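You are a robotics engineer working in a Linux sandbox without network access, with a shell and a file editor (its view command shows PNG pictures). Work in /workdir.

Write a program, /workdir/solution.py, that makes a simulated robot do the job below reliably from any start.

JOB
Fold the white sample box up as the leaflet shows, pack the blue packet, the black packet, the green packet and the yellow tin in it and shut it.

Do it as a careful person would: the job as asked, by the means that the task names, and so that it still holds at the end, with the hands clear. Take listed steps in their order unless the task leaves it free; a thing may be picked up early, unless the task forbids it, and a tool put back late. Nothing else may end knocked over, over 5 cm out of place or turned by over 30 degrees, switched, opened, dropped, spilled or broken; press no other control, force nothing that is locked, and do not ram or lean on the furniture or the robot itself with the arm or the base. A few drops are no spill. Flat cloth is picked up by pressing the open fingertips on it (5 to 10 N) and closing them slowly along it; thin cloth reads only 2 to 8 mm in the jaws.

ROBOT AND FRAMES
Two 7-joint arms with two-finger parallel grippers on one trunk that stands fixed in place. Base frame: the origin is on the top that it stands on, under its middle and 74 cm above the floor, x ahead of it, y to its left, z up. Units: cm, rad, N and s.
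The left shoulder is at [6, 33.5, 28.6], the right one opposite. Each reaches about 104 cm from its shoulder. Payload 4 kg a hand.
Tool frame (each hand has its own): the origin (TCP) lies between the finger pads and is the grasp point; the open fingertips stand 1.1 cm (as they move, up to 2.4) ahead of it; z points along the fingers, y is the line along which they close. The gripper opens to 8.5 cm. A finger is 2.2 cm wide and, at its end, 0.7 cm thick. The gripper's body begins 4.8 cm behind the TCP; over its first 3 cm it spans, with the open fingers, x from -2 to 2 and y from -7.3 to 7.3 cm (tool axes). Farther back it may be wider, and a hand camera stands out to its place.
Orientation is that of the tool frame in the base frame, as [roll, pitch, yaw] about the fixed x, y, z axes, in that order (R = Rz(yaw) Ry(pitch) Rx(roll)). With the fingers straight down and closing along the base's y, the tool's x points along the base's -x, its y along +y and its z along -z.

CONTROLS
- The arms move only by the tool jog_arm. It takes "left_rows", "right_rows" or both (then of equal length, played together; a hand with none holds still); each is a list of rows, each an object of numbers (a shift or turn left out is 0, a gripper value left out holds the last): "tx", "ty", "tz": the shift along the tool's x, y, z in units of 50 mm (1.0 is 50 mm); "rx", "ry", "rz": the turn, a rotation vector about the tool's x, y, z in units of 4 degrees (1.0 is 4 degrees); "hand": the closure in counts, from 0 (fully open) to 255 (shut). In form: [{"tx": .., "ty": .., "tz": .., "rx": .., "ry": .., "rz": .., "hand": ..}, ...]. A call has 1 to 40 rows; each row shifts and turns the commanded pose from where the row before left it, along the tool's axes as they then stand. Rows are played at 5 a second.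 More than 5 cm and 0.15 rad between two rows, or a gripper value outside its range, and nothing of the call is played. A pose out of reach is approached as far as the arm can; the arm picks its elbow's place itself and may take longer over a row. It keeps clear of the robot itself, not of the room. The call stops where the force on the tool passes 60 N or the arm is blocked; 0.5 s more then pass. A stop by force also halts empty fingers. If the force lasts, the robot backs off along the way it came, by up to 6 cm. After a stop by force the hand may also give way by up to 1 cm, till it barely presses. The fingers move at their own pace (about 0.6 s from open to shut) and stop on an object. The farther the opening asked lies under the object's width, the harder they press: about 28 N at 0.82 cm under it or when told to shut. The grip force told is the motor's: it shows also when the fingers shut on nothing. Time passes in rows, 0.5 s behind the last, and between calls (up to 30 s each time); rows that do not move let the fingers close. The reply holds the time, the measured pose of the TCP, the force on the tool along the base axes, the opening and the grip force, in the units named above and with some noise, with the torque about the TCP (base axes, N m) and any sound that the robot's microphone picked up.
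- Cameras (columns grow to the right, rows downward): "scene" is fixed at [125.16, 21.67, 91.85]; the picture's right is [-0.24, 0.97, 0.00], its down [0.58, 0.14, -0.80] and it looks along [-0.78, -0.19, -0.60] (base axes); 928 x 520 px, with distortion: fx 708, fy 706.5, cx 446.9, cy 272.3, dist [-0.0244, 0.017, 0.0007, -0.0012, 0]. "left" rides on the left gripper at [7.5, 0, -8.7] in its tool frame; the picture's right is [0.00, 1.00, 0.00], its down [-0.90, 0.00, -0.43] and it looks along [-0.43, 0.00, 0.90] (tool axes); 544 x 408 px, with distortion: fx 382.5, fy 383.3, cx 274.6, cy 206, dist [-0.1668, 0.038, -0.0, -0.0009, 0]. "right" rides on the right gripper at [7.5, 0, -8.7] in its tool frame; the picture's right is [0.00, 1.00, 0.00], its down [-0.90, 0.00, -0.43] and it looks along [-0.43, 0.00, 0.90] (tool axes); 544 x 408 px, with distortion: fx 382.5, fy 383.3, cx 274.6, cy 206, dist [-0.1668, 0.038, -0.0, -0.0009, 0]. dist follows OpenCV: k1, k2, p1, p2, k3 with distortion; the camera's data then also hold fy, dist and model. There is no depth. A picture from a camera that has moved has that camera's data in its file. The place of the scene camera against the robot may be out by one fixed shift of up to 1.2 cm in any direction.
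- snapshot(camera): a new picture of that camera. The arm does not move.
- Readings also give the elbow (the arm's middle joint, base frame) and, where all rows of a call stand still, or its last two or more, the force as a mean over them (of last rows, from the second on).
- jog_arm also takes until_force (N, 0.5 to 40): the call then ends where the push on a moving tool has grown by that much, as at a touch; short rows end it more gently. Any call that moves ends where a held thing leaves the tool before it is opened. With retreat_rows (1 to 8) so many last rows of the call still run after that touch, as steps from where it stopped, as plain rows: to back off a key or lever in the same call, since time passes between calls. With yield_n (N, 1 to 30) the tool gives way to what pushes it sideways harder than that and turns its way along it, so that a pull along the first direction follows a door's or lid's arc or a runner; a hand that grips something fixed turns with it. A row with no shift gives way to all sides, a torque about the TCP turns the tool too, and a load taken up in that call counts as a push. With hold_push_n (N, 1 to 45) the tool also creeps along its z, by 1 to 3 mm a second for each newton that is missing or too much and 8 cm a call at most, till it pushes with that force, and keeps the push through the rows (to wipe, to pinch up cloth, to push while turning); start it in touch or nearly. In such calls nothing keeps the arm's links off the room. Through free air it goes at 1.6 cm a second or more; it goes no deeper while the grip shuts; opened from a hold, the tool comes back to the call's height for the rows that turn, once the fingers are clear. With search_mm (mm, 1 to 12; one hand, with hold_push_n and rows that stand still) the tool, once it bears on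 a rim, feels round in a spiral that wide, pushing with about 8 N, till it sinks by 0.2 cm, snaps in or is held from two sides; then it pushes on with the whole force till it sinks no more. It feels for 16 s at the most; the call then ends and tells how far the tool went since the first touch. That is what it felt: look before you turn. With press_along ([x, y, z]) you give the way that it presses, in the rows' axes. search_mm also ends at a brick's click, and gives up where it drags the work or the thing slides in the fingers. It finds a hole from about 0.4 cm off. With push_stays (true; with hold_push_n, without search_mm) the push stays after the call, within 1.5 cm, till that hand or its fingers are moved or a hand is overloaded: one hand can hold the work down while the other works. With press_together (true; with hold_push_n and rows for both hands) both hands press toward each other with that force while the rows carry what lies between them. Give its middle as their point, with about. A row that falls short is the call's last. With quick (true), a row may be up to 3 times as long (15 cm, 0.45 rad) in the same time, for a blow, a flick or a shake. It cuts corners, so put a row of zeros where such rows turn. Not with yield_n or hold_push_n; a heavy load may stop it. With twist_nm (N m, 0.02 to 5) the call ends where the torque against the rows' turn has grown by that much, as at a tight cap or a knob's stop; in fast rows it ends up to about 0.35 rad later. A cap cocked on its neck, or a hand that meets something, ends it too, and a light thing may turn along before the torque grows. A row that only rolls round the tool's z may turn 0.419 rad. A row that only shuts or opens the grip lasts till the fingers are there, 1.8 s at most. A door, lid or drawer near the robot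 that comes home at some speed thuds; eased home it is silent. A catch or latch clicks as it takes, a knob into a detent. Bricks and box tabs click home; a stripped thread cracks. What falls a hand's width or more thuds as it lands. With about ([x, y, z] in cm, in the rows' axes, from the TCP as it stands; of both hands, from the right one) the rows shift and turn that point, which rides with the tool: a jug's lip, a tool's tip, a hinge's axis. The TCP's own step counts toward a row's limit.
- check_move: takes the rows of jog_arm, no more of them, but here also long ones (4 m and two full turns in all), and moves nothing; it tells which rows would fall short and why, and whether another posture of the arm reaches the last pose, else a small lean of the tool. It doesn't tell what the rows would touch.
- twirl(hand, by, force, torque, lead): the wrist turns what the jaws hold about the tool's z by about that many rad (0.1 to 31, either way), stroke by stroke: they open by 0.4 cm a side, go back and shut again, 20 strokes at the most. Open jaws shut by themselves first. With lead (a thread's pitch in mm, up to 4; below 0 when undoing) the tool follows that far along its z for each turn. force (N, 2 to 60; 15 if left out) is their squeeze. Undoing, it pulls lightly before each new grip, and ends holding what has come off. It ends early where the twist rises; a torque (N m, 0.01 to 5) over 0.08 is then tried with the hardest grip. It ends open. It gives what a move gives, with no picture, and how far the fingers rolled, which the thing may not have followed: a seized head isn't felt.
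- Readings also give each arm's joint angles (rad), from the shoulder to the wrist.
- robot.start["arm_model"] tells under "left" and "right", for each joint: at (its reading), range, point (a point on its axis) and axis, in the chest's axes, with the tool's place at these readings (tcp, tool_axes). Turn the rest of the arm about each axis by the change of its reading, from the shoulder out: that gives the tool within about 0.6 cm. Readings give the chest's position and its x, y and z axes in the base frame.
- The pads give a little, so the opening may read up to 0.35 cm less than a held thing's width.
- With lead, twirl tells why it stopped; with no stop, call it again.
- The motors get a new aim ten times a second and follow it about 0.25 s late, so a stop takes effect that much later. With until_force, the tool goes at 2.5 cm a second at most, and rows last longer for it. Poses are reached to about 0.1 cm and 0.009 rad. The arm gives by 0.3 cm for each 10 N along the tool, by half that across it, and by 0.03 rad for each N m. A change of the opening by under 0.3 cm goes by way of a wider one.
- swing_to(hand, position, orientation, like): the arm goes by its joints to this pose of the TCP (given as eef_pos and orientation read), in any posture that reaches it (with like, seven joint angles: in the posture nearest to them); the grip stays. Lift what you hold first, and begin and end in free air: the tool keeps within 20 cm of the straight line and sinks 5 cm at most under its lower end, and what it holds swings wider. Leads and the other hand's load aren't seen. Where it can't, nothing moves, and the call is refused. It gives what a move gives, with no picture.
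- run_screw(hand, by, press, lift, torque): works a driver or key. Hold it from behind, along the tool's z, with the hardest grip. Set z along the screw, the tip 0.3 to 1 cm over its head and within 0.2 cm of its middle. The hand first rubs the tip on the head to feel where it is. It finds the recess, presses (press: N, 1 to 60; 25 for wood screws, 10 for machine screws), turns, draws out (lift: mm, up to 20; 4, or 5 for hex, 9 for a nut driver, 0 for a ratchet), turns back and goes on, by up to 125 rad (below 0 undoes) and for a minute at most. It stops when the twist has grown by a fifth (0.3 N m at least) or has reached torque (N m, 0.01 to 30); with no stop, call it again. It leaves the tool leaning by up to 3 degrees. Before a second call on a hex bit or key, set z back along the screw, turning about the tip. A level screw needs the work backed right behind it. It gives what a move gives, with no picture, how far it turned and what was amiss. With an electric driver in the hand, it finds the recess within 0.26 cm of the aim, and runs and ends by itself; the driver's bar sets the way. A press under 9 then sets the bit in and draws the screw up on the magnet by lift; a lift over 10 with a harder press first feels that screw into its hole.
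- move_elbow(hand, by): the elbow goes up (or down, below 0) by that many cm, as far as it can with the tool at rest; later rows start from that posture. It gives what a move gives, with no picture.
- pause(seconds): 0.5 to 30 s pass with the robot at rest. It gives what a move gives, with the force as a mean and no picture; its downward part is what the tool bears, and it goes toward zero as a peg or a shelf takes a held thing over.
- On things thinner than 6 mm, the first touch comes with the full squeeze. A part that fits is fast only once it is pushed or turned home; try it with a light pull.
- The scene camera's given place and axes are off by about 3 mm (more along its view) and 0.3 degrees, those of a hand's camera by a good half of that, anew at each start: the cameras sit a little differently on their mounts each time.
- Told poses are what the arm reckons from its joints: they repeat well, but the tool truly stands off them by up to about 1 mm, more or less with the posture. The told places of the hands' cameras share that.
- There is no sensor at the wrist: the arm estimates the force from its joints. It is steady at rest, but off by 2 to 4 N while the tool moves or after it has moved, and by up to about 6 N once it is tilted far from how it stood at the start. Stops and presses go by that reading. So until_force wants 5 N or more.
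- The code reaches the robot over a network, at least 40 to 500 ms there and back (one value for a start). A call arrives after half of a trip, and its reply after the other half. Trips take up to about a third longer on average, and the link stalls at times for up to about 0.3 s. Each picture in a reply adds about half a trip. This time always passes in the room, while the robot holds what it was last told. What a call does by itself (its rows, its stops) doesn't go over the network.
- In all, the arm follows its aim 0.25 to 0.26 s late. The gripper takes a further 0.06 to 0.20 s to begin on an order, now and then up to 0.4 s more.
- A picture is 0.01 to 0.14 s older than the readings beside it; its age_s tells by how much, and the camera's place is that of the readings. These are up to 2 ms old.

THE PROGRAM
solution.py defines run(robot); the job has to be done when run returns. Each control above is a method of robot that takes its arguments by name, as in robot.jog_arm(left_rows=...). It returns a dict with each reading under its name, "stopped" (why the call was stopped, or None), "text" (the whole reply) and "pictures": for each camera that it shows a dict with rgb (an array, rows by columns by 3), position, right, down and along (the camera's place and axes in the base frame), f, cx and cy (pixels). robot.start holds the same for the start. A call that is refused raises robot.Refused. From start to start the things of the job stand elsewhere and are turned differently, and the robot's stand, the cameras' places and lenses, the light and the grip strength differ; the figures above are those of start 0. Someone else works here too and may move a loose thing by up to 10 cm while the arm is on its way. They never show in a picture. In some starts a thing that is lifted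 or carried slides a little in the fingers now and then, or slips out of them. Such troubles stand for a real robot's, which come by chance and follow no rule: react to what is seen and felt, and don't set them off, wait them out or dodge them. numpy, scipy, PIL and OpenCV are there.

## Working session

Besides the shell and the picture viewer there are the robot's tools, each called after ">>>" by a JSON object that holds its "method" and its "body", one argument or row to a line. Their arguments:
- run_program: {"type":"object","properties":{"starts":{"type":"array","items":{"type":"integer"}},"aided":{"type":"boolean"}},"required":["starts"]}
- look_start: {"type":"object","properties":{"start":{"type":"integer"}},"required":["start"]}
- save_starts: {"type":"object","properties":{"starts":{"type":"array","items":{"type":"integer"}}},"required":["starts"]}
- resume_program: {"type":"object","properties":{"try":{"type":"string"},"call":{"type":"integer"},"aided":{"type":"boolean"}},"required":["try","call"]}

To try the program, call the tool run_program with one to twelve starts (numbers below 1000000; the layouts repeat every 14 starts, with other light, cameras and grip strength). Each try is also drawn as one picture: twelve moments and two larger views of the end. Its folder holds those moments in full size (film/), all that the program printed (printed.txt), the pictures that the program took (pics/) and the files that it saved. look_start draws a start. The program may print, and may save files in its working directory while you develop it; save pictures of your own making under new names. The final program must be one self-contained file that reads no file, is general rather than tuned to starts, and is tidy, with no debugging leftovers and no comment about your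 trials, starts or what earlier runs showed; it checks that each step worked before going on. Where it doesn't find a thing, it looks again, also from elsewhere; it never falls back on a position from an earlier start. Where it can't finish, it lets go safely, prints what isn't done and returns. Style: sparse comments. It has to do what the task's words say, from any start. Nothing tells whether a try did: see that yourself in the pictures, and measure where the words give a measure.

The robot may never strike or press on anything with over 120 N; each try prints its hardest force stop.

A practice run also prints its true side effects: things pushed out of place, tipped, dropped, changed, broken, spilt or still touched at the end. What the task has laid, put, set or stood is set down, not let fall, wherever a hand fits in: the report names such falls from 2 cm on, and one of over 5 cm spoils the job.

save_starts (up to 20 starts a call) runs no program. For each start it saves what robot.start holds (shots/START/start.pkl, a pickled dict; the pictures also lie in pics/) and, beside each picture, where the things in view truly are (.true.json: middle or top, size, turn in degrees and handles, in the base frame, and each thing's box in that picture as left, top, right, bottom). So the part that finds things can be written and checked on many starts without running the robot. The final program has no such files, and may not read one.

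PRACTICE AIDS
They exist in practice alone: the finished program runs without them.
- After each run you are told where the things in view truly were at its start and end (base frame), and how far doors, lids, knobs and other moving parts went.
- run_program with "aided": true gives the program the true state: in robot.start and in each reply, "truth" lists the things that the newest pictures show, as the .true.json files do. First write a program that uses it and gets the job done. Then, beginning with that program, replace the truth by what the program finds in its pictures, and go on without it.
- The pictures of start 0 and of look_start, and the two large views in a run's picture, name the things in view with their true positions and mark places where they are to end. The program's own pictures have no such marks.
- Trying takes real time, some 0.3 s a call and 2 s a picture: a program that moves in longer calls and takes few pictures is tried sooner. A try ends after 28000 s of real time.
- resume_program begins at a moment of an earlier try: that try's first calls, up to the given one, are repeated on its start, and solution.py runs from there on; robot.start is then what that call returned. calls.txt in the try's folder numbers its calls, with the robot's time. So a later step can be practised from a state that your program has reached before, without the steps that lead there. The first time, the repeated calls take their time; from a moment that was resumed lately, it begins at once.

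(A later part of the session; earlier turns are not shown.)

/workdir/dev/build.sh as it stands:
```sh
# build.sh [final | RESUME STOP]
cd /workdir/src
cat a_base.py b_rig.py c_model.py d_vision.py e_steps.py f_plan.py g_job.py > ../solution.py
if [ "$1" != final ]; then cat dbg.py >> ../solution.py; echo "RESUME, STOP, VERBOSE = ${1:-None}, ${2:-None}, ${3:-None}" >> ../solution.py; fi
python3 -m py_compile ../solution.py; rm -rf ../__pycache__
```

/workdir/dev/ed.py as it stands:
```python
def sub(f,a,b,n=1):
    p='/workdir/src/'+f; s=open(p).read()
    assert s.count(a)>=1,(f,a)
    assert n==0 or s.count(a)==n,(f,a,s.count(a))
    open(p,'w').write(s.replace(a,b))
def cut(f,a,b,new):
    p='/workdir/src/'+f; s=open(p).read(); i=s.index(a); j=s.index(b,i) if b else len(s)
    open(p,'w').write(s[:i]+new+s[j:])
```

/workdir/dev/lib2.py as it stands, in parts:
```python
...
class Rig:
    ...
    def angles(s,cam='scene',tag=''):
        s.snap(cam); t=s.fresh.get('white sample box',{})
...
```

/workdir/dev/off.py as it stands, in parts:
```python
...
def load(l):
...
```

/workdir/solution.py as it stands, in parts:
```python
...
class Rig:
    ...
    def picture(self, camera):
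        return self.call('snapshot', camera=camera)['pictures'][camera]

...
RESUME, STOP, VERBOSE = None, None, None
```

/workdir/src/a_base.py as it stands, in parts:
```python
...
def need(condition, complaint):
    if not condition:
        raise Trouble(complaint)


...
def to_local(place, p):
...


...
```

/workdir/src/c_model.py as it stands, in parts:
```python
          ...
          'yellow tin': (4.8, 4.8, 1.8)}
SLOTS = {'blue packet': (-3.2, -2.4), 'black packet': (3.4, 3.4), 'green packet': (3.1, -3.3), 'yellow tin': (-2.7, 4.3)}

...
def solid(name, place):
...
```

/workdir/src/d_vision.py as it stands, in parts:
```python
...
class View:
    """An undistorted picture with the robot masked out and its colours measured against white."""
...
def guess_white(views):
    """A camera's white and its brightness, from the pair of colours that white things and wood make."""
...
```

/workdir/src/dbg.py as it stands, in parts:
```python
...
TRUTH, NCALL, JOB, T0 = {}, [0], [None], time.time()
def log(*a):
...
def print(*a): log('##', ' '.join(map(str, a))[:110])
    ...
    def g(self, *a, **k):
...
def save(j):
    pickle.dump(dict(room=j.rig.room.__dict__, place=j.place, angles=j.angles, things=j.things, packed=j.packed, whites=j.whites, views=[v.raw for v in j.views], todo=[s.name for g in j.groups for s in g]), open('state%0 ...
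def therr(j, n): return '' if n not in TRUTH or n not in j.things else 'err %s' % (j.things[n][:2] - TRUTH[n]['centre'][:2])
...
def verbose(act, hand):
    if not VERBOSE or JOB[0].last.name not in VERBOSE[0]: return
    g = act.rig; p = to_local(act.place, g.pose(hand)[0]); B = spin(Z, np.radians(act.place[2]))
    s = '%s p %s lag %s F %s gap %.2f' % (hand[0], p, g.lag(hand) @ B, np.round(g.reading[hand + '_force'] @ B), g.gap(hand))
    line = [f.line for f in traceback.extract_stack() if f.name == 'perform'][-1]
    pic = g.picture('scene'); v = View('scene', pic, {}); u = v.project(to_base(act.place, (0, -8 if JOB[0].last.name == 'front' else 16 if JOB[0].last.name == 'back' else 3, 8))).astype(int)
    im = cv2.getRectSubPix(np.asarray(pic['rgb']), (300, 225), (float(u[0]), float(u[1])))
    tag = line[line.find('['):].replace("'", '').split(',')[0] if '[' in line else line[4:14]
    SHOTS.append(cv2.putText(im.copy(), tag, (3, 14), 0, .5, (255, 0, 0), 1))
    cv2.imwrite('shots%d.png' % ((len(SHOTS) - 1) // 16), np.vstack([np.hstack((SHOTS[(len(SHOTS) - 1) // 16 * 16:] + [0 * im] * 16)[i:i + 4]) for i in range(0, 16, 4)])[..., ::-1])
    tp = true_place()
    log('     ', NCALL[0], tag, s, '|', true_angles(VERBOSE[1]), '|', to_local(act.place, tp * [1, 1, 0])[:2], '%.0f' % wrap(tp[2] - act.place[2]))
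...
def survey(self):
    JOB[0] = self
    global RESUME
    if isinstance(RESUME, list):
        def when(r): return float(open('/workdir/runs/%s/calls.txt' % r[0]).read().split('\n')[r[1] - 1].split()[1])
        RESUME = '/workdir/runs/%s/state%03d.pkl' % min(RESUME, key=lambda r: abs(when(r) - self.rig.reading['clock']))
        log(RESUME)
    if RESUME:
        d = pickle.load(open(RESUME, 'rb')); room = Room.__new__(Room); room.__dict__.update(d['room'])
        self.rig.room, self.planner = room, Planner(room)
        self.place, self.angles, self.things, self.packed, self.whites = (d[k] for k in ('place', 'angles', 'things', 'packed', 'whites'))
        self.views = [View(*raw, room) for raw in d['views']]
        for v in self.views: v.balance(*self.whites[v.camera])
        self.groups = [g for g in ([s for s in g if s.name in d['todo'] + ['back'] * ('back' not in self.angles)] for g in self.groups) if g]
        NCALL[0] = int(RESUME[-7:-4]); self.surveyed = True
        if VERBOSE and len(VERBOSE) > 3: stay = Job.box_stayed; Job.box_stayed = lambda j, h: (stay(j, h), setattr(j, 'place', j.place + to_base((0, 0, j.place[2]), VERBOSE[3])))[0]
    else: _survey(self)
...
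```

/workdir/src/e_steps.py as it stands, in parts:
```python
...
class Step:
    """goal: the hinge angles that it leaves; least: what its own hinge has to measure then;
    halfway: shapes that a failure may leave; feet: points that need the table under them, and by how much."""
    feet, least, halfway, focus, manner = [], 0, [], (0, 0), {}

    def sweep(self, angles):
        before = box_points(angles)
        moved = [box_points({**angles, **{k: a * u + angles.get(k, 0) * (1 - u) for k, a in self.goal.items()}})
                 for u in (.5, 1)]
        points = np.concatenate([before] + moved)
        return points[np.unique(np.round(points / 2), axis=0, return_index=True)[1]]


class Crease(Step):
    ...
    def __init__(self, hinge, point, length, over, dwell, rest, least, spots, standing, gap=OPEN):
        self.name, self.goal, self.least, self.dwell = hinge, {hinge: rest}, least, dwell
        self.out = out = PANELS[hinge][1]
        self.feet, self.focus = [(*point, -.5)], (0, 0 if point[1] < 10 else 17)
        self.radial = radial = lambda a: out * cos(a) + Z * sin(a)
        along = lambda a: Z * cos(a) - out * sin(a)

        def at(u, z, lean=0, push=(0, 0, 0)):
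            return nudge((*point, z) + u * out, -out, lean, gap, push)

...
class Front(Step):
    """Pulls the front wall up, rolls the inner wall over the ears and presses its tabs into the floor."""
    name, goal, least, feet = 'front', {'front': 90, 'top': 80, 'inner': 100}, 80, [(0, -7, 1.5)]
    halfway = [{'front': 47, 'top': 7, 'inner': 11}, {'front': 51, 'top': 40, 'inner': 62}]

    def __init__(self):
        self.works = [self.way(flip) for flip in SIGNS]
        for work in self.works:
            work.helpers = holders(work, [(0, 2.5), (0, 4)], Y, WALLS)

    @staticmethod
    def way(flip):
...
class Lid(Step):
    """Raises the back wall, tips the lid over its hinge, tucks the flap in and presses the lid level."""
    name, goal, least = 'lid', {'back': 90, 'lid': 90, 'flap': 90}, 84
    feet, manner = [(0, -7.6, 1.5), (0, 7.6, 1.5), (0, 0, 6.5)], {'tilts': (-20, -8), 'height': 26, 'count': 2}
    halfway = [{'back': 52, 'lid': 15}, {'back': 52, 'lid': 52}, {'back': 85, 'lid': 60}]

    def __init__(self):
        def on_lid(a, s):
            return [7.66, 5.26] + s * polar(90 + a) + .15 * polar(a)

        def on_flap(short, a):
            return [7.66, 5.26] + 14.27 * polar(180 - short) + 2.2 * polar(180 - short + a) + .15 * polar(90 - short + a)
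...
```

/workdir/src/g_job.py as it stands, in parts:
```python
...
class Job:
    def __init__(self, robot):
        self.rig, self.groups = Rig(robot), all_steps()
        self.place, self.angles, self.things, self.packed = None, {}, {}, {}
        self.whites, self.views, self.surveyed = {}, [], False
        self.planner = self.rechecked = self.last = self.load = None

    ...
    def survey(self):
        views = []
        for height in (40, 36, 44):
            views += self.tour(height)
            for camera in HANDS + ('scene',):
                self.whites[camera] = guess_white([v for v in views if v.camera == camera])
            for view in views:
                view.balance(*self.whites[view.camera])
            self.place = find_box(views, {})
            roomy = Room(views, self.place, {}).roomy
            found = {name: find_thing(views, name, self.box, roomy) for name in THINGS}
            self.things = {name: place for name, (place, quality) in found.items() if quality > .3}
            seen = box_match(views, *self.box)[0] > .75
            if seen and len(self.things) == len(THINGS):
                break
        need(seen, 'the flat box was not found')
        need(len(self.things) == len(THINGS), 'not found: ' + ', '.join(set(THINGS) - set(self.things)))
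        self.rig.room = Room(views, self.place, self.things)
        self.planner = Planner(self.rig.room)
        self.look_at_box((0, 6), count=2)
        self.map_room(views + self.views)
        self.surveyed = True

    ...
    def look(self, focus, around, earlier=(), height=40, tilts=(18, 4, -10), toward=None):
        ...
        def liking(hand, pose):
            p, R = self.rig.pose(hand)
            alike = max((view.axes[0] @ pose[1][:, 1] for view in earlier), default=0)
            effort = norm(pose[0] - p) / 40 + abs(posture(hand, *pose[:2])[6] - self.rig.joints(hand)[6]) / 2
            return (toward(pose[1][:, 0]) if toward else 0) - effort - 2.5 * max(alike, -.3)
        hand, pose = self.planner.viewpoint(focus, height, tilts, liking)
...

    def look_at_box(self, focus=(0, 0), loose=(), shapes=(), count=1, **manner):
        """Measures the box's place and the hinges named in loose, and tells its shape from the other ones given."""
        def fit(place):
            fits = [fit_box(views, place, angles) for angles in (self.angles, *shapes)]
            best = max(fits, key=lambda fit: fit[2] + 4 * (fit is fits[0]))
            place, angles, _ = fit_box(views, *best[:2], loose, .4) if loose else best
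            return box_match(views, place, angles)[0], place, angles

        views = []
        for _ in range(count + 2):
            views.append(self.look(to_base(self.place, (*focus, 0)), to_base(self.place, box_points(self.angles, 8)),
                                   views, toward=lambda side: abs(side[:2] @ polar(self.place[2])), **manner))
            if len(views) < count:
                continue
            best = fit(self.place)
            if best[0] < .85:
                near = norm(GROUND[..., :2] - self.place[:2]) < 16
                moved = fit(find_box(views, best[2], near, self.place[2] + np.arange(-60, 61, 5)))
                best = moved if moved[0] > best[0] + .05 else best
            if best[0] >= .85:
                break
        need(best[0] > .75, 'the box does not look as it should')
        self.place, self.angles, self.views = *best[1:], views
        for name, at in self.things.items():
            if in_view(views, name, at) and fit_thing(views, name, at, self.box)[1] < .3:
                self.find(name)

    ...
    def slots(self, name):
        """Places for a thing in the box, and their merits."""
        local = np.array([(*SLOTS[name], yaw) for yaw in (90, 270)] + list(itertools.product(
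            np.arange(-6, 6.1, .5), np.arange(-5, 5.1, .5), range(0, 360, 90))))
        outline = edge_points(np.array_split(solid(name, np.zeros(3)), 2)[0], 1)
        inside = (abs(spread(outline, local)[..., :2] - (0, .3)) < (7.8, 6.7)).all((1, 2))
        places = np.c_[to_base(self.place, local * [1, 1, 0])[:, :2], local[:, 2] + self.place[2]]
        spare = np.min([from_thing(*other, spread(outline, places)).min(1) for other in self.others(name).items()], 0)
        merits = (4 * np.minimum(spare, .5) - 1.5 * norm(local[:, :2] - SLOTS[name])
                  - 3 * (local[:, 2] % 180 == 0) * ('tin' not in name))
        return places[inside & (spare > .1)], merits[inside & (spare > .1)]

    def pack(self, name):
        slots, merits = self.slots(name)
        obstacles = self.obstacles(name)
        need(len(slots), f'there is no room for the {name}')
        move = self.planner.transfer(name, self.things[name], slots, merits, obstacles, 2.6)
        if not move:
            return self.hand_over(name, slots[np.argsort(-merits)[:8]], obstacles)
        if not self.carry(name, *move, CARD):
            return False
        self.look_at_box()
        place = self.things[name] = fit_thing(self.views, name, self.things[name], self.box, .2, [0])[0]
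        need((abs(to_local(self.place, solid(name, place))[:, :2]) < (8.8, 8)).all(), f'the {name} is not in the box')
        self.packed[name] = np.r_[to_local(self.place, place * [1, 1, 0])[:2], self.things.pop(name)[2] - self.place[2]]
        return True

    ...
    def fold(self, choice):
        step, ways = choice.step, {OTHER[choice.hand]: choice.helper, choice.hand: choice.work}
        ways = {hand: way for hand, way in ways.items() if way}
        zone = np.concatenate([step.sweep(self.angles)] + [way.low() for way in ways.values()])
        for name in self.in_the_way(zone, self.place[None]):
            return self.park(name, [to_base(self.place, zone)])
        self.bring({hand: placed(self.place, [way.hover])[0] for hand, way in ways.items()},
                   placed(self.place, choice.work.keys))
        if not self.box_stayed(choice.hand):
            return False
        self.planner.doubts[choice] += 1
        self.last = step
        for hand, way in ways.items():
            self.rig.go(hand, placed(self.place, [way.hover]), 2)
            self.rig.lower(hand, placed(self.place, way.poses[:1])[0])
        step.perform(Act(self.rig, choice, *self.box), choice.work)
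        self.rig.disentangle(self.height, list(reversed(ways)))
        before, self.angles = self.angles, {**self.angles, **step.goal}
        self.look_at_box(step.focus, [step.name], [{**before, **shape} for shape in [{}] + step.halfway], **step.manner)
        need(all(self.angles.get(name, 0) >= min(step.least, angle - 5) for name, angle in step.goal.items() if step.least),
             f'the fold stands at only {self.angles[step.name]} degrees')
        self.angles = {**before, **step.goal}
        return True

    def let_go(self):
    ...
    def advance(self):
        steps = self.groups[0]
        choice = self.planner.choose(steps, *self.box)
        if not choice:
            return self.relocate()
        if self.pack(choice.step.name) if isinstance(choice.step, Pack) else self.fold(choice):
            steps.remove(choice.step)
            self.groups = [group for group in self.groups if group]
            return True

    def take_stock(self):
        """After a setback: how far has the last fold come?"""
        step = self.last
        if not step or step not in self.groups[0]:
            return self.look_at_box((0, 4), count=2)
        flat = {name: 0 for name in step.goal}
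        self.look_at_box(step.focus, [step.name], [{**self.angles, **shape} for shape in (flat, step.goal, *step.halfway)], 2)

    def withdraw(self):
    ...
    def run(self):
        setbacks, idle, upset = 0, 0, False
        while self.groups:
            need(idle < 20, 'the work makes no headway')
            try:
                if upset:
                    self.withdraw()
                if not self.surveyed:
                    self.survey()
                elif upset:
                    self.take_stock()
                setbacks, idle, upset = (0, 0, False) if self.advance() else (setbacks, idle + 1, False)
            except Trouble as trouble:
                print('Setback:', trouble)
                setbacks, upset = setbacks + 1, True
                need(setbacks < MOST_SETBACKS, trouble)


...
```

View /workdir/dev/v.png

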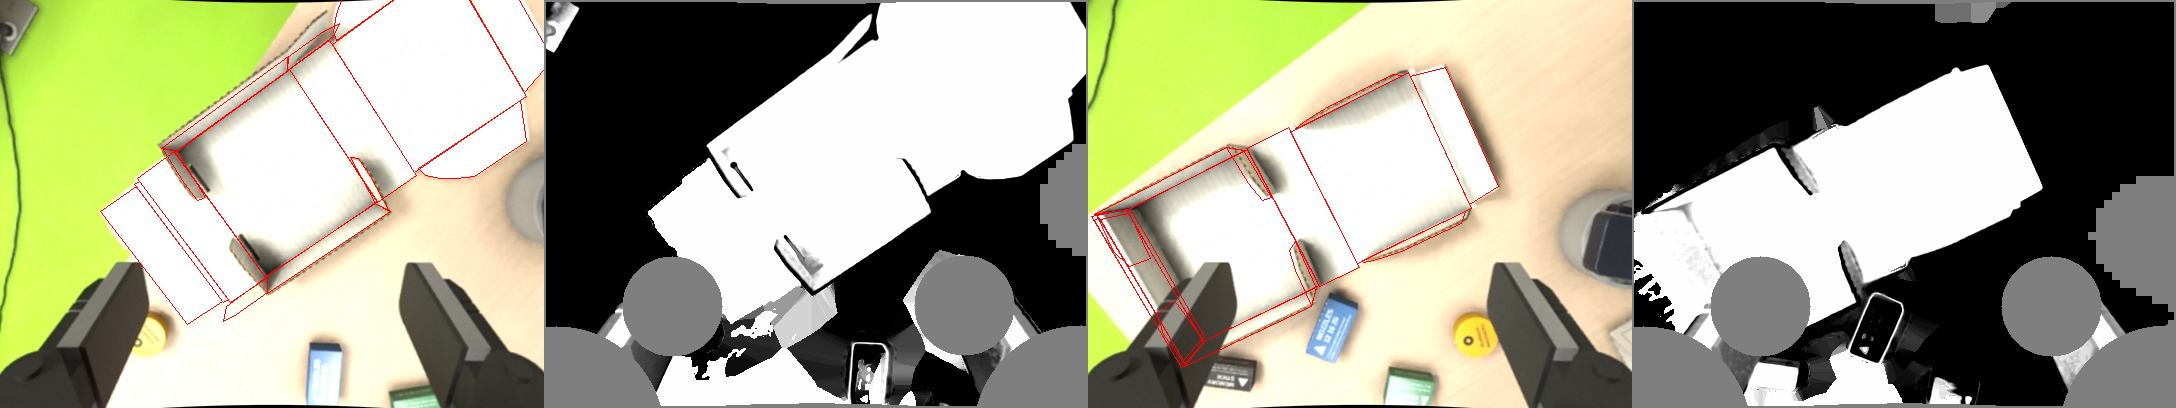

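```bash
cd /workdir/src; python3 - <<'E'
exec(open('../dev/ed.py').read())
sub('c_model.py',"{'blue packet': (-3.2, -2.4), 'black packet': (3.4, 3.4), 'green packet': (3.1, -3.3), 'yellow tin': (-2.7, 4.3)}",
 "{'blue packet': (-3.2, -2.1), 'black packet': (3.4, 3.45), 'green packet': (3.1, -3), 'yellow tin': (-2.5, 4.35)}")
sub('g_job.py',"[..., :2] - (0, .3)) < (7.8, 6.7))","[..., :2] - (0, .55)) < (7.8, 6.45))")
sub('g_job.py',"""        need((abs(to_local(self.place, solid(name, place))[:, :2]) < (8.8, 8)).all(), f'the {name} is not in the box')
""","""        corners = to_local(self.place, solid(name, place))[:, :2]
        need((abs(corners) < (8.8, 8)).all(), f'the {name} is not in the box')
        if (abs(corners - (0, 1)) > (8, 7.2)).any():  # the lid's flap or a wing would land on it
            return False
""")
sub('g_job.py',"self.whites, self.views, self.surveyed = {}, [], False","self.whites, self.glare, self.views, self.surveyed = {}, Counter(), [], False")
sub('g_job.py',"""                self.whites[camera] = guess_white([v for v in views if v.camera == camera])
""","""                own = [v for v in views if v.camera == camera]
                self.whites[camera] = guess_white(own)
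                self.glare[camera] = np.mean([v.burnt.all(-1).mean() for v in own])
""")
sub('g_job.py',"- effort - 2.5 * max(alike, -.3)","- effort - 2.5 * max(alike, -.3) - 20 * self.glare[hand]")
sub('g_job.py',"""        need(all(self.angles.get(name, 0) >= min(step.least, angle - 5) for name, angle in step.goal.items() if step.least),
             f'the fold stands at only {self.angles[step.name]} degrees')
        self.angles = {**before, **step.goal}
        return True
""","""        need(step.reached(self.angles), f'the fold stands at only {self.angles[step.name]} degrees')
        return True
""")
sub('g_job.py',"""            steps.remove(choice.step)
            self.groups = [group for group in self.groups if group]
            return True
""","""            self.tick_off(choice.step)
            return True

    def tick_off(self, step):
        self.angles = {**self.angles, **step.goal}
        self.groups[0].remove(step)
        self.groups = [group for group in self.groups if group]
""")
sub('g_job.py',"""shape in (flat, step.goal, *step.halfway)], 2)
""","""shape in (flat, step.goal, *step.halfway)], 2,
                         **step.manner)
        if step.shows and step.reached(self.angles):
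            self.tick_off(step)
            return True
""")
sub('g_job.py',"""                elif upset:
                    self.take_stock()
                setbacks, idle, upset = (0, 0, False) if self.advance() else (setbacks, idle + 1, False)
""","""                done = upset and self.take_stock() or self.advance()
                setbacks, idle, upset = (0, 0, False) if done else (setbacks, idle + 1, False)
""")
sub('g_job.py',"def look_at_box(self, focus=(0, 0), loose=(), shapes=(), count=1, **manner):","def look_at_box(self, focus=(0, 0), loose=(), shapes=(), count=1, **manner):")
sub('g_job.py',"[{**before, **shape} for shape in [{}] + step.halfway], **step.manner)","[{**before, **shape} for shape in [{}] + step.halfway],\n                         step.looks, **step.manner)")
sub('e_steps.py',"""    halfway: shapes that a failure may leave; feet: points that need the table under them, and by how much.\"\"\"
    feet, least, halfway, focus, manner = [], 0, [], (0, 0), {}
""","""    shows: whether a look alone proves it done; halfway: shapes that a failure may leave;
    feet: points that need the table under them, and by how much.\"\"\"
    feet, least, shows, halfway, focus, looks, manner = [], 0, True, [], (0, 0), 1, {}

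    def reached(self, angles):
        return not self.least or all(angles.get(name, 0) >= min(self.least, a - 5) for name, a in self.goal.items())
""")
sub('e_steps.py',"self.name, self.goal, self.least, self.dwell = hinge, {hinge: rest}, least, dwell","self.name, self.goal, self.least, self.shows, self.dwell = hinge, {hinge: rest}, least, least > 0, dwell")
sub('e_steps.py',"    name, goal, least, feet = 'front', {'front': 90, 'top': 80, 'inner': 100}, 80, [(0, -7, 1.5)]\n","    name, goal, least, shows, feet = 'front', {'front': 90, 'top': 80, 'inner': 100}, 80, False, [(0, -7, 1.5)]\n")
sub('e_steps.py',"    feet, manner = [(0, -7.6, 1.5), (0, 7.6, 1.5), (0, 0, 6.5)], {'tilts': (-20, -8), 'height': 26, 'count': 2}","    feet, looks, manner = [(0, -7.6, 1.5), (0, 7.6, 1.5), (0, 0, 6.5)], 2, {'tilts': (-20, -8), 'height': 26}")
sub('dbg.py',"whites=j.whites, views","whites=j.whites, glare=j.glare, views")
sub('dbg.py',"        self.views = [View(*raw, room)","        self.glare = d.get('glare', Counter())\n        self.views = [View(*raw, room)")
E
grep -n "before, self.angles" g_job.py
cd ../dev; python3 - <<'E'
exec(open('off.py').read())
import glob
for r in sorted(glob.glob('/workdir/runs/04[349]_*/survey.pkl')+glob.glob('/workdir/runs/051_*/survey.pkl')):
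    raws=pickle.load(open(r,'rb'))[0]
    print(r.split('/')[3],*['%s %.3f'%(c[0],np.mean([(cv2.GaussianBlur(np.float32(x[1]['rgb']),(0,0),.8)>250).all(-1).mean() for x in raws if x[0]==c])) for c in ('left','right','scene')],end=' | ')
E
sh build.sh "'/workdir/runs/051_start117/state298.pkl'" "'front'" "(('front',),('side','wing'),1)"
```

```text
384:        before, self.angles = self.angles, {**self.angles, **step.goal}
043_start0 l 0.000 r 0.000 s 0.002 | 043_start1 l 0.000 r 0.000 s 0.000 | 043_start3 l 0.000 r 0.000 s 0.000 | 043_start5 l 0.000 r 0.000 s 0.000 | 043_start6 l 0.000 r 0.000 s 0.000 | 043_start8 l 0.000 r 0.000 s 0.001 | 044_start11 l 0.000 r 0.000 s 0.000 | 044_start12 l 0.000 r 0.000 s 0.000 | 044_start4 l 0.005 r 0.032 s 0.007 | 044_start5 l 0.000 r 0.000 s 0.000 | 044_start9 l 0.000 r 0.000 s 0.000 | 049_start10 l 0.000 r 0.000 s 0.000 | 049_start11 l 0.000 r 0.000 s 0.000 | 049_start12 l 0.000 r 0.000 s 0.000 | 049_start13 l 0.000 r 0.000 s 0.000 | 049_start7 l 0.000 r 0.000 s 0.000 | 049_start9 l 0.000 r 0.000 s 0.000 | 051_start11 l 0.000 r 0.000 s 0.000 | 051_start112 l 0.107 r 0.000 s 0.000 | 051_start113 l 0.000 r 0.000 s 0.000 | 051_start116 l 0.000 r 0.000 s 0.000 | 051_start117 l 0.000 r 0.000 s 0.000 | 051_start12 l 0.000 r 0.000 s 0.000 | 051_start120 l 0.000 r 0.000 s 0.000 | 051_start122 l 0.000 r 0.000 s 0.000 | 051_start123 l 0.000 r 0.000 s 0.000 | 051_start124 l 0.000 r 0.000 s 0.001 | 
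```

```bash
cd /workdir/src; sed -i 's/- 20 \* self.glare\[hand\]/- 30 * self.glare[hand]/' g_job.py; sh ../dev/build.sh "'/workdir/runs/051_start117/state298.pkl'" "'front'" "(('front',),('side','wing'),1)"; sed -n 296,322p ../runs/051_start117/calls.txt | cut -c1-150
```

```text
296 944.7 s jog_arm
297 949.0 s jog_arm
298 949.2 s snapshot
299 953.5 s jog_arm
300 963.6 s jog_arm
301 965.7 s jog_arm
302 969.5 s jog_arm
303 969.7 s snapshot
304 970.9 s jog_arm
305 974.6 s jog_arm
306 975.5 s jog_arm
307 978.5 s jog_arm
308 981.2 s jog_arm
309 982.5 s jog_arm
310 986.4 s jog_arm
311 990.9 s jog_arm
312 993.6 s pause
313 998.7 s jog_arm
314 999.7 s jog_arm
315 1001.0 s jog_arm
316 1006.5 s jog_arm
317 1009.3 s jog_arm
318 1011.8 s jog_arm
319 1014.3 s jog_arm
320 1016.9 s jog_arm
321 1018.1 s pause
322 1019.7 s jog_arm
```

>>> {"method": "resume_program", "body": {
  "try": "051_start117",
  "call": 298,
  "aided": true
}}

```text
start 117: the program ran to its end; ended at 1058 s after 46 calls; force stops 0; side effects: none; picture: runs/052_start117/film.png
truly, at the start (base frame, cm): white sample box middle [13.4, -16.3, 0.2], turned 33.0 degrees; blue packet middle [28.7, -50.5, 1.0], turned 32.0 degrees; white sample box inside top [13.4, -16.1, 0.3], turned 33.0 degrees; black packet middle [31.7, -34.6, 0.9], turned -74.0 degrees; green packet middle [39.3, -39.4, 1.0], turned -49.0 degrees; white sample box right front ear middle [28.4, -18.8, 0.2], turned to -0.0 degrees (shut 90.0, open 0.0); leaflet middle [26.4, 8.5, 13.3], turned -49.0 degrees; white sample box inner wall middle [22.1, -29.6, 0.2], turned to -0.0 degrees (shut 90.0, open 0.0); white sample box wall top middle [20.6, -27.3, 0.2], turned to -0.0 degrees (shut 90.0, open 0.0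); white sample box front wall middle [19.0, -24.8, 0.2], turned to -0.0 degrees (shut 90.0, open 0.0); white sample box right side middle [22.9, -10.2, 0.2], turned to -0.0 degrees (shut 90.0, open 0.0)
truly, at the end (base frame, cm): white sample box middle [40.8, -33.7, 0.2], turned 95.0 degrees; blue packet middle [12.0, -4.0, 1.0], turned 0.0 degrees; white sample box inside top [40.6, -33.7, 0.3], turned 95.0 degrees; black packet middle [12.1, -21.9, 0.9], turned -121.0 degrees; green packet middle [28.0, -58.1, 1.0], turned -120.0 degrees; yellow tin middle [12.1, -11.9, 0.9], turned -178.0 degrees; white sample box wall top middle [48.1, -33.1, 5.3], turned to 82.8 degrees (shut 90.0, open 0.0); white sample box left side middle [41.5, -42.3, 2.7], turned to 89.0 degrees (shut 90.0, open 0.0); white sample box left back ear middle [33.7, -40.1, 2.8], turned to 85.7 degrees (shut 90.0, open 0.0); white sample box inner wall middle [47.7, -33.1, 2.8], turned to 96.3 degrees (shut 90.0, open 0.0); white sample box front wall middle [48.4, -33.1, 2.7], turned to 89.5 degrees (shut 90.0, open 0.0); white sample box right back ear middle [32.8, -28.5, 2.8], turned to 85.4 degrees (shut 90.0, open 0.0); white sample box right side middle [40.1, -25.0, 2.7], turned to 89.0 degrees (shut 90.0, open 0.0); white sample box back wall middle [30.6, -34.5, 0.2], turned to 0.0 degrees (shut 90.0, open 0.0); white sample box left lid wing middle [21.4, -45.4, 0.2], turned to 0.3 degrees (shut 90.0, open 0.0); white sample box lid middle [20.9, -35.3, 0.2], turned to -0.0 degrees (shut 90.0, open 0.0)
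truly, parts that move: white sample box right front ear turns from 90 (shut) to 0 (open) degrees: -0 at the start, -27.9 to 157 on the way, 89.6 at the end; white sample box inner wall turns from 90 (shut) to 0 (open) degrees: -0 at the start, -0 to 118.1 on the way, 96.3 at the end; white sample box wall top turns from 90 (shut) to 0 (open) degrees: -0 at the start, -0.5 to 82.9 on the way, 82.8 at the end; white sample box front wall turns from 90 (shut) to 0 (open) degrees: -0 at the start, -0.1 to 90.6 on the way, 89.5 at the end; white sample box right side turns from 90 (shut) to 0 (open) degrees: -0 at the start, -0 to 146.8 on the way, 89 at the end; white sample box right lid wing turns from 90 (shut) to 0 (open) degrees: 0 at the start, 0 to 0.4 on the way, 0.3 at the end; white sample box right back ear turns from 90 (shut) to 0 (open) degrees: 0 at the start, -27.9 to 153.9 on the way, 85.4 at the end; white sample box back wall turns from 90 (shut) to 0 (open) degrees: -0 at the start, -0.7 to 0.3 on the way, 0 at the end
```

```bash
cd /workdir; cat runs/052_start117/log.txt | cut -c1-220; ls runs/052_start117
```

```text
[298 949s 701r] FOLD front right 1 2
      310 [scoop][1:2] r p [ -0.01 -18.09   3.38] lag [ 0.01 -0.04 -0.03] F [-1.  1.  1.] gap 4.52 | iw=13 lbe=86 lfe=86 rbe=86 rfe=88 wt=6 | [-0.17 -0.19] -1
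      312 [scoop][2:] r p [  0.03 -15.17   4.7 ] lag [-0.03  0.1  -0.17] F [-0. -2.  4.] gap 0.29 | fw=8 iw=37 lbe=86 lfe=86 rbe=86 rfe=88 wt=20 | [-0.17 -0.19] -1
      314 [pull] r p [-0.02 -7.32  9.86] lag [0.02 0.06 0.22] F [ 1. -3. -7.] gap 0.31 | fw=90 iw=4 lbe=86 lfe=90 rbe=86 rfe=90 wt=2 | [-0.27 -0.19] -1
      317 [free] r p [  0.   -20.92  13.26] lag [-0.   -0.05 -0.04] F [-0.  1.  0.] gap 4.29 | fw=48 iw=11 lbe=86 lfe=86 rbe=85 rfe=88 wt=5 | [-0.27 -0.19] -1
      320 [roll][:1] r p [ -0.01 -18.9    8.58] lag [ 0.01 -0.07 -0.06] F [-0. -1.  2.] gap 4.29 | fw=48 iw=11 lbe=86 lfe=86 rbe=85 rfe=88 wt=5 | [-0.27 -0.19] -1
      322 [roll][1:] r p [ 0.03 -7.3   8.05] lag [-0.03  0.03 -0.13] F [ 2. -1.  6.] gap 4.37 | fw=91 iw=37 lbe=86 lfe=92 rbe=85 rfe=92 wt=34 | [-0.27 -0.19] -1
      324 [tuck] r p [-0.01 -6.2   4.79] lag [ 0.01  0.14 -0.15] F [-1. -4.  5.] gap 3.80 | fw=90 iw=80 lbe=86 lfe=92 rbe=85 rfe=92 wt=58 | [-0.27 -0.19] -1
      326 [close] r p [-0.04 -7.2   4.78] lag [ 0.04 -0.06  0.03] F [-0. -2.  2.] gap 1.56 | fw=90 iw=113 lbe=86 lfe=90 rbe=85 rfe=90 wt=54 | [-0.27 -0.19] -1
      329 [lean] r p [-0.06 -7.32  3.78] lag [ 0.06  0.16 -0.28] F [-1.  2.  3.] gap 1.51 | fw=90 iw=118 lbe=86 lfe=90 rbe=85 rfe=90 wt=53 | [-0.17 -0.29] 1
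      331 [press] r p [-0.01 -7.4   3.09] lag [-0.06  0.53 -1.65] F [-1. -4. 36.] gap 0.91 | fw=90 iw=118 lbe=86 lfe=90 rbe=85 rfe=90 wt=62 | [-0.16 -0.09] 1
      333 [harder] r p [-0.01 -7.4   3.06] lag [-0.1   0.63 -2.17] F [ 1. -3. 45.] gap 0.91 | fw=90 iw=116 lbe=86 lfe=90 rbe=85 rfe=90 wt=63 | [-0.16 -0.09] 1
     >> 334 jog_arm heard: click, click
      335 [ease] r p [ 0.13 -7.28  3.55] lag [-0.13  0.12 -0.05] F [ 2.  1. -1.] gap 1.51 | fw=90 iw=96 lbe=86 lfe=90 rbe=85 rfe=90 wt=83 | [-0.16 -0.09] 1
      337 [leave] r p [  0.08 -10.24  11.12] lag [-0.08  0.08 -0.12] F [ 0.  1. -0.] gap 3.51 | fw=90 iw=96 lbe=86 lfe=90 rbe=85 rfe=90 wt=83 | [-0.16 -0.09] 1
   look at [ 40.7 -33.4  94.9] err [0.25 0.03] -0.1 m0.99 n1 front=90 | fw=90 iw=96 wt=83
## The box is folded, packed and shut.
END 820r fw=90 iw=96 lbe=86 lfe=90 ls=89 rbe=85 rfe=90 rs=89 wt=83
calls.txt
film
film.png
log.txt
look342.pkl
pics
printed.txt
shots0.png
solution.py
state298.pkl
state342.pkl
```

View /workdir/runs/052_start117/shots0.png

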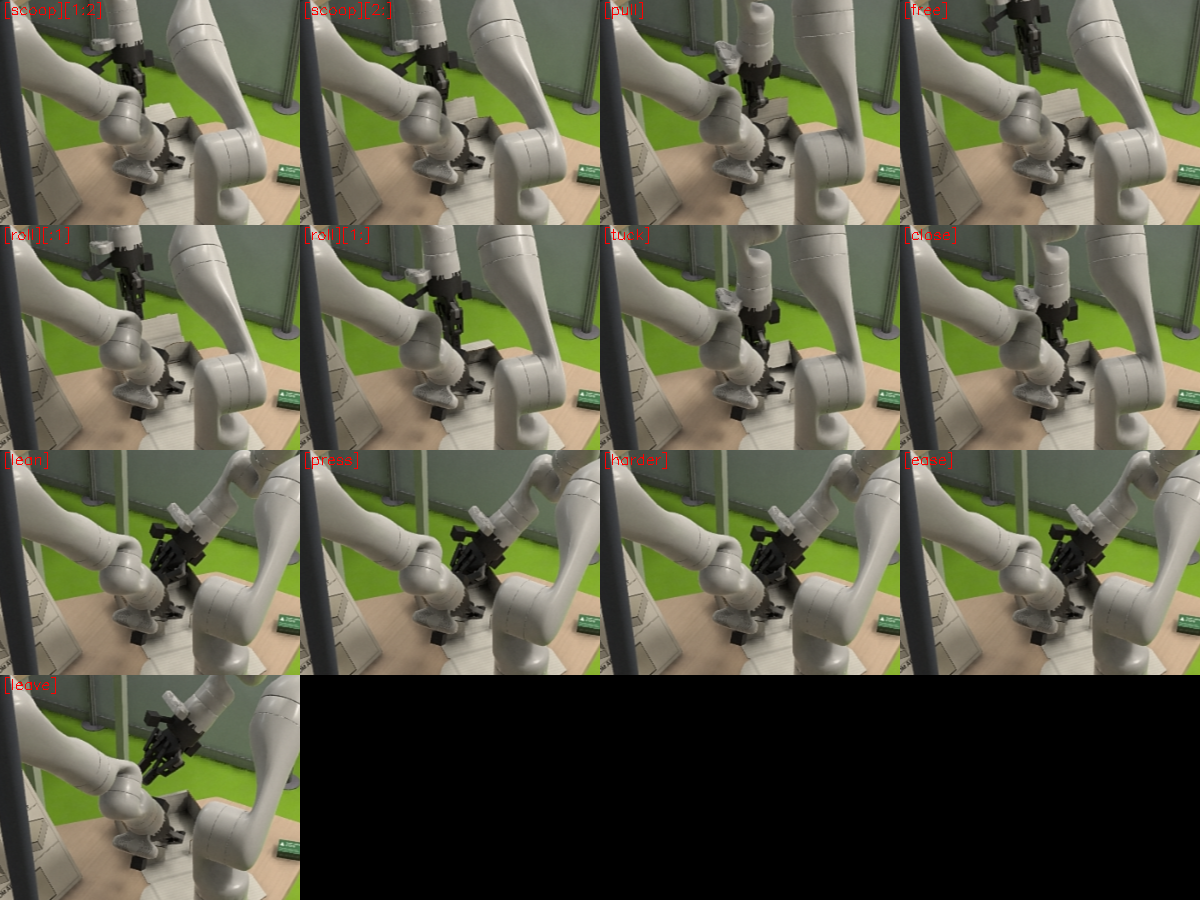

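```bash
cd /workdir/src; sh ../dev/build.sh "'/workdir/runs/051_start117/state298.pkl'" "'front'" "(('front',),('side','wing','ear'),1,(0,.3,0))"
```

```text
(no output)
```

>>> {"method": "resume_program", "body": {
  "try": "051_start117",
  "call": 298,
  "aided": true
}}

```text
start 117: the program ran to its end; ended at 1059 s after 46 calls; force stops 0; side effects: none; picture: runs/053_start117/film.png
truly, at the start (base frame, cm): white sample box middle [13.4, -16.3, 0.2], turned 33.0 degrees; blue packet middle [28.7, -50.5, 1.0], turned 32.0 degrees; white sample box inside top [13.4, -16.1, 0.3], turned 33.0 degrees; black packet middle [31.7, -34.6, 0.9], turned -74.0 degrees; green packet middle [39.3, -39.4, 1.0], turned -49.0 degrees; white sample box right front ear middle [28.4, -18.8, 0.2], turned to -0.0 degrees (shut 90.0, open 0.0); leaflet middle [26.4, 8.5, 13.3], turned -49.0 degrees; white sample box inner wall middle [22.1, -29.6, 0.2], turned to -0.0 degrees (shut 90.0, open 0.0); white sample box wall top middle [20.6, -27.3, 0.2], turned to -0.0 degrees (shut 90.0, open 0.0); white sample box front wall middle [19.0, -24.8, 0.2], turned to -0.0 degrees (shut 90.0, open 0.0); white sample box right side middle [22.9, -10.2, 0.2], turned to -0.0 degrees (shut 90.0, open 0.0)
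truly, at the end (base frame, cm): white sample box middle [40.3, -33.7, 0.2], turned 94.0 degrees; blue packet middle [12.0, -4.0, 1.0], turned 0.0 degrees; white sample box inside top [40.2, -33.7, 0.3], turned 94.0 degrees; black packet middle [12.1, -21.9, 0.9], turned -121.0 degrees; green packet middle [28.0, -58.1, 1.0], turned -120.0 degrees; yellow tin middle [12.1, -11.9, 0.9], turned -178.0 degrees; white sample box wall top middle [47.7, -33.1, 5.3], turned to 85.6 degrees (shut 90.0, open 0.0); white sample box left side middle [41.0, -42.3, 2.7], turned to 89.1 degrees (shut 90.0, open 0.0); white sample box left back ear middle [33.3, -40.1, 2.7], turned to 85.7 degrees (shut 90.0, open 0.0); white sample box inner wall middle [47.3, -33.1, 2.8], turned to 93.5 degrees (shut 90.0, open 0.0); white sample box front wall middle [48.0, -33.1, 2.7], turned to 89.5 degrees (shut 90.0, open 0.0); white sample box right back ear middle [32.4, -28.4, 2.7], turned to 85.4 degrees (shut 90.0, open 0.0); white sample box right side middle [39.7, -25.0, 2.7], turned to 89.1 degrees (shut 90.0, open 0.0); white sample box back wall middle [30.2, -34.5, 0.2], turned to 0.0 degrees (shut 90.0, open 0.0); white sample box left lid wing middle [21.0, -45.4, 0.2], turned to 0.3 degrees (shut 90.0, open 0.0); white sample box lid middle [20.5, -35.2, 0.2], turned to -0.0 degrees (shut 90.0, open 0.0)
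truly, parts that move: white sample box right front ear turns from 90 (shut) to 0 (open) degrees: -0 at the start, -0 to 93 on the way, 89.6 at the end; white sample box inner wall turns from 90 (shut) to 0 (open) degrees: -0 at the start, -0 to 117.5 on the way, 93.5 at the end; white sample box wall top turns from 90 (shut) to 0 (open) degrees: -0 at the start, -0 to 85.6 on the way, 85.6 at the end; white sample box front wall turns from 90 (shut) to 0 (open) degrees: -0 at the start, -0 to 90.6 on the way, 89.5 at the end; white sample box right side turns from 90 (shut) to 0 (open) degrees: -0 at the start, -0 to 89.1 on the way, 89.1 at the end; white sample box left back ear turns from 90 (shut) to 0 (open) degrees: 85.8 at the start, 85.7 to 85.8 on the way, 85.7 at the end; white sample box right back ear turns from 90 (shut) to 0 (open) degrees: 85.5 at the start, 85.4 to 85.5 on the way, 85.4 at the end; white sample box left side turns from 90 (shut) to 0 (open) degrees: 86.1 at the start, 85.1 to 89.1 on the way, 89.1 at the end
```

```bash
cd /workdir; cat runs/053_start117/log.txt | cut -c1-220
```

```text
[298 949s 1r] FOLD front right 1 2
      310 [scoop][1:2] r p [  0.05 -18.07   3.35] lag [-0.05 -0.06 -0.  ] F [-0. -0.  1.] gap 4.52 | iw=13 wt=6 | [-0.17 -0.49] -1
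      312 [scoop][2:] r p [  0.02 -15.11   4.66] lag [-0.02  0.04 -0.13] F [ 0. -3.  3.] gap 0.29 | fw=12 iw=33 wt=20 | [-0.17 -0.49] -1
      314 [pull] r p [-0.01 -7.37 10.09] lag [ 0.01  0.11 -0.01] F [-1. -5. -8.] gap 0.29 | bw=3 fw=90 iw=2 wt=2 | [-0.27 -0.49] -1
      317 [free] r p [ -0.   -20.82  13.19] lag [ 0.   -0.15  0.03] F [1. 1. 1.] gap 4.29 | fw=48 iw=9 wt=5 | [-0.27 -0.49] -1
      320 [roll][:1] r p [  0.01 -18.86   8.58] lag [-0.01 -0.11 -0.06] F [-0.  0.  1.] gap 4.29 | fw=48 iw=9 wt=5 | [-0.27 -0.49] -1
      322 [roll][1:] r p [ 0.04 -7.2   8.04] lag [-0.04 -0.07 -0.12] F [-1. -3.  5.] gap 4.39 | fw=91 iw=32 wt=38 | [-0.27 -0.49] -1
      324 [tuck] r p [ 0.05 -6.37  4.96] lag [-0.05  0.31 -0.32] F [ 0. -5.  6.] gap 3.69 | fw=91 iw=74 wt=60 | [-0.27 -0.49] -1
      326 [close] r p [ 0.03 -7.43  5.01] lag [-0.03  0.17 -0.2 ] F [ 0. -5.  4.] gap 1.51 | fw=90 iw=111 wt=56 | [-0.27 -0.49] -1
      329 [lean] r p [ 0.04 -7.34  3.75] lag [-0.04  0.18 -0.25] F [-1. -1.  3.] gap 1.56 | fw=90 iw=117 wt=54 | [-0.15 -0.29] 1
      331 [press] r p [ 0.05 -7.34  3.26] lag [-0.12  0.46 -1.81] F [-2. -1. 40.] gap 0.91 | fw=90 iw=117 wt=62 | [-0.13  0.01] 0
      333 [harder] r p [ 0.06 -7.29  3.01] lag [-0.18  0.51 -2.11] F [-1. -2. 46.] gap 0.91 | fw=90 iw=111 wt=69 | [-0.13  0.01] 0
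     >> 334 jog_arm heard: click, click
      335 [ease] r p [ 0.1  -7.29  3.51] lag [-0.1   0.13 -0.01] F [ 1.  0. -0.] gap 1.51 | fw=90 iw=94 wt=86 | [-0.13  0.01] 0
      337 [leave] r p [  0.21 -10.24  11.05] lag [-0.21  0.08 -0.05] F [0. 1. 1.] gap 3.51 | fw=90 iw=94 wt=86 | [-0.13  0.01] 0
   look at [ 40.4 -33.7  94.2] err [ 0.01 -0.01] 0.2 m0.98 n1 front=90 | fw=90 iw=94 wt=86
## The box is folded, packed and shut.
END 125r fw=90 iw=94 lbe=86 lfe=90 ls=89 rbe=85 rfe=90 rs=89 wt=86
```

```bash
cd /workdir/src; python3 - <<'E'
exec(open('../dev/ed.py').read())
sub('dbg.py',"    pic = g.picture('scene'); v = View","    if len(VERBOSE) > 4 and not any(w in line for w in VERBOSE[4]): return log('     ', NCALL[0], line[:24], s)\n    pic = g.picture('scene'); v = View")
E
sh ../dev/build.sh "'/workdir/runs/051_start117/state298.pkl'" "'front'" "(('front',),('side','wing','ear'),1,(0,0,0),('tuck','close','lean'))"; diff <(sed -n '/^class Front/,/^def rear/p' ../runs/051_start117/solution.py) <(sed -n '/^class Front/,/^def rear/p' ../solution.py); head -24 ../runs/052_start117/calls.txt | tail -3; sed -n 299,325p ../runs/052_start117/calls.txt | tr '\n' ';'
```

```text
3c3
<     name, goal, least, feet = 'front', {'front': 90, 'top': 80, 'inner': 100}, 80, [(0, -7, 1.5)]
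---
>     name, goal, least, shows, feet = 'front', {'front': 90, 'top': 80, 'inner': 100}, 80, False, [(0, -7, 1.5)]
22 68.8 s move_elbow
23 69.0 s snapshot
24 74.5 s jog_arm
299 953.9 s jog_arm;300 963.4 s jog_arm;301 965.5 s jog_arm;302 969.2 s jog_arm;303 969.4 s snapshot;304 970.5 s jog_arm;305 974.2 s jog_arm;306 975.1 s jog_arm;307 978.1 s jog_arm;308 980.8 s jog_arm;309 982.1 s jog_arm;310 982.4 s snapshot;311 986.4 s jog_arm;312 986.6 s snapshot;313 991.3 s jog_arm;314 991.5 s snapshot;315 994.5 s pause;316 999.5 s jog_arm;317 999.8 s snapshot;318 1000.8 s jog_arm;319 1002.1 s jog_arm;320 1002.3 s snapshot;321 1008.0 s jog_arm;322 1008.3 s snapshot;323 1011.7 s jog_arm;324 1011.9 s snapshot;325 1015.1 s jog_arm;
```

>>> {"method": "resume_program", "body": {
  "try": "051_start117",
  "call": 298,
  "aided": true
}}

```text
start 117: the program ran to its end; ended at 1062 s after 40 calls; force stops 1, the hardest at 63 N; side effects: none; picture: runs/054_start117/film.png
truly, at the start (base frame, cm): white sample box middle [13.4, -16.3, 0.2], turned 33.0 degrees; blue packet middle [28.7, -50.5, 1.0], turned 32.0 degrees; white sample box inside top [13.4, -16.1, 0.3], turned 33.0 degrees; black packet middle [31.7, -34.6, 0.9], turned -74.0 degrees; green packet middle [39.3, -39.4, 1.0], turned -49.0 degrees; white sample box right front ear middle [28.4, -18.8, 0.2], turned to -0.0 degrees (shut 90.0, open 0.0); leaflet middle [26.4, 8.5, 13.3], turned -49.0 degrees; white sample box inner wall middle [22.1, -29.6, 0.2], turned to -0.0 degrees (shut 90.0, open 0.0); white sample box wall top middle [20.6, -27.3, 0.2], turned to -0.0 degrees (shut 90.0, open 0.0); white sample box front wall middle [19.0, -24.8, 0.2], turned to -0.0 degrees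 (shut 90.0, open 0.0); white sample box right side middle [22.9, -10.2, 0.2], turned to -0.0 degrees (shut 90.0, open 0.0)
truly, at the end (base frame, cm): white sample box middle [37.1, -34.4, 0.5], turned 88.0 degrees; blue packet middle [12.0, -4.0, 1.0], turned 0.0 degrees; white sample box inside top [37.0, -34.4, 0.7], turned 88.0 degrees; black packet middle [11.3, -21.6, 0.9], turned -134.0 degrees; green packet middle [28.0, -58.1, 1.0], turned -120.0 degrees; yellow tin middle [12.1, -11.9, 0.9], turned -178.0 degrees; white sample box inner wall middle [45.8, -34.8, 6.2], turned to 46.0 degrees (shut 90.0, open 0.0); white sample box wall top middle [48.0, -34.8, 4.6], turned to 52.5 degrees (shut 90.0, open 0.0); white sample box left front ear middle [44.5, -40.6, 3.0], turned to 85.8 degrees (shut 90.0, open 0.0); white sample box left side middle [36.9, -43.3, 2.9], turned to 85.9 degrees (shut 90.0, open 0.0); white sample box left back ear middle [29.4, -40.2, 3.3], turned to 85.1 degrees (shut 90.0, open 0.0); white sample box front wall middle [46.4, -34.7, 2.3], turned to 50.4 degrees (shut 90.0, open 0.0); white sample box right front ear middle [44.8, -28.7, 3.3], turned to 87.8 degrees (shut 90.0, open 0.0); white sample box right side middle [37.4, -25.6, 3.3], turned to 85.8 degrees (shut 90.0, open 0.0); white sample box right back ear middle [29.8, -28.2, 3.5], turned to 84.8 degrees (shut 90.0, open 0.0); white sample box back wall middle [26.9, -34.1, 0.7], turned to 0.8 degrees (shut 90.0, open 0.0)
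truly, parts that move: white sample box right front ear turns from 90 (shut) to 0 (open) degrees: -0 at the start, -0 to 92.9 on the way, 87.8 at the end; white sample box inner wall turns from 90 (shut) to 0 (open) degrees: -0 at the start, -0 to 81.8 on the way, 46 at the end; white sample box wall top turns from 90 (shut) to 0 (open) degrees: -0 at the start, -0 to 97.2 on the way, 52.5 at the end; white sample box front wall turns from 90 (shut) to 0 (open) degrees: -0 at the start, -0 to 90.6 on the way, 50.4 at the end; white sample box right side turns from 90 (shut) to 0 (open) degrees: -0 at the start, -0 to 90.2 on the way, 85.8 at the end; white sample box left back ear turns from 90 (shut) to 0 (open) degrees: 85.8 at the start, 85.1 to 85.8 on the way, 85.1 at the end; white sample box right back ear turns from 90 (shut) to 0 (open) degrees: 85.5 at the start, 84.8 to 85.5 on the way, 84.8 at the end; white sample box left side turns from 90 (shut) to 0 (open) degrees: 86.1 at the start, 85.1 to 90.2 on the way, 85.9 at the end
```

```bash
cd /workdir; cat runs/054_start117/log.txt | cut -c1-220
```

```text
[298 949s 1r] FOLD front right 1 2
      309 act.work(way['scoop'][1: r p [ -0.02 -18.17   3.27] lag [0.02 0.04 0.08] F [-1.  1.  1.] gap 4.52
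      310 act.work(way['scoop'][2: r p [ -0.01 -15.11   4.51] lag [0.01 0.04 0.02] F [-0. -0.  4.] gap 0.29
      311 act.work(way['pull'], .6 r p [-0.   -7.36  9.76] lag [0.   0.1  0.32] F [-1. -3. -7.] gap 0.29
      313 act.work(way['free'], 1. r p [ -0.06 -20.85  13.21] lag [ 0.06 -0.12  0.01] F [-0.  2.  1.] gap 4.29
      315 act.work(way['roll'][:1] r p [ -0.04 -18.95   8.48] lag [ 0.04 -0.02  0.04] F [1. 0. 1.] gap 4.29
      316 act.work(way['roll'][1:] r p [ 0.03 -7.28  7.97] lag [-0.03  0.01 -0.05] F [ 0. -2.  5.] gap 4.37
      318 [tuck] r p [ 0.1  -6.    4.58] lag [-0.1  -0.06  0.06] F [-0.  1.  4.] gap 3.95 | fw=90 iw=48 wt=86 | [-0.27 -0.19] -1
      321 [close] r p [-0.   -7.22  4.82] lag [ 0.   -0.04 -0.01] F [-1.  2.  4.] gap 1.87 | fw=89 iw=66 wt=94 | [-0.28 -0.29] -1
      323 [lean] r p [-0.74 -7.32  4.85] lag [ 0.74  0.16 -1.35] F [-9.  4. 32.] gap 1.92 | fw=89 iw=68 wt=93 | [ 0.52 -0.44] 1
     >> 324 jog_arm stopped in row 10 (right hand): the force on the tool passed its limit at 63 N (the readings are from after the stop)
## Setback: the right hand stopped: stopped in row 10 (right hand): the force on the tool passed its limit at 63 
     >> 332 jog_arm heard: thud
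   look at [ 37.1 -34.3  88.2] err [0.08 0.11] 0.2 m0.98 n2 front=51 | fw=50 iw=46 l=1 rlwng=2 wt=52
## The box is folded, packed and shut.
END 94r fw=50 iw=46 lbe=85 lfe=90 ls=86 l=1 rbe=85 rfe=88 rlwng=2 rs=86 wt=52
```

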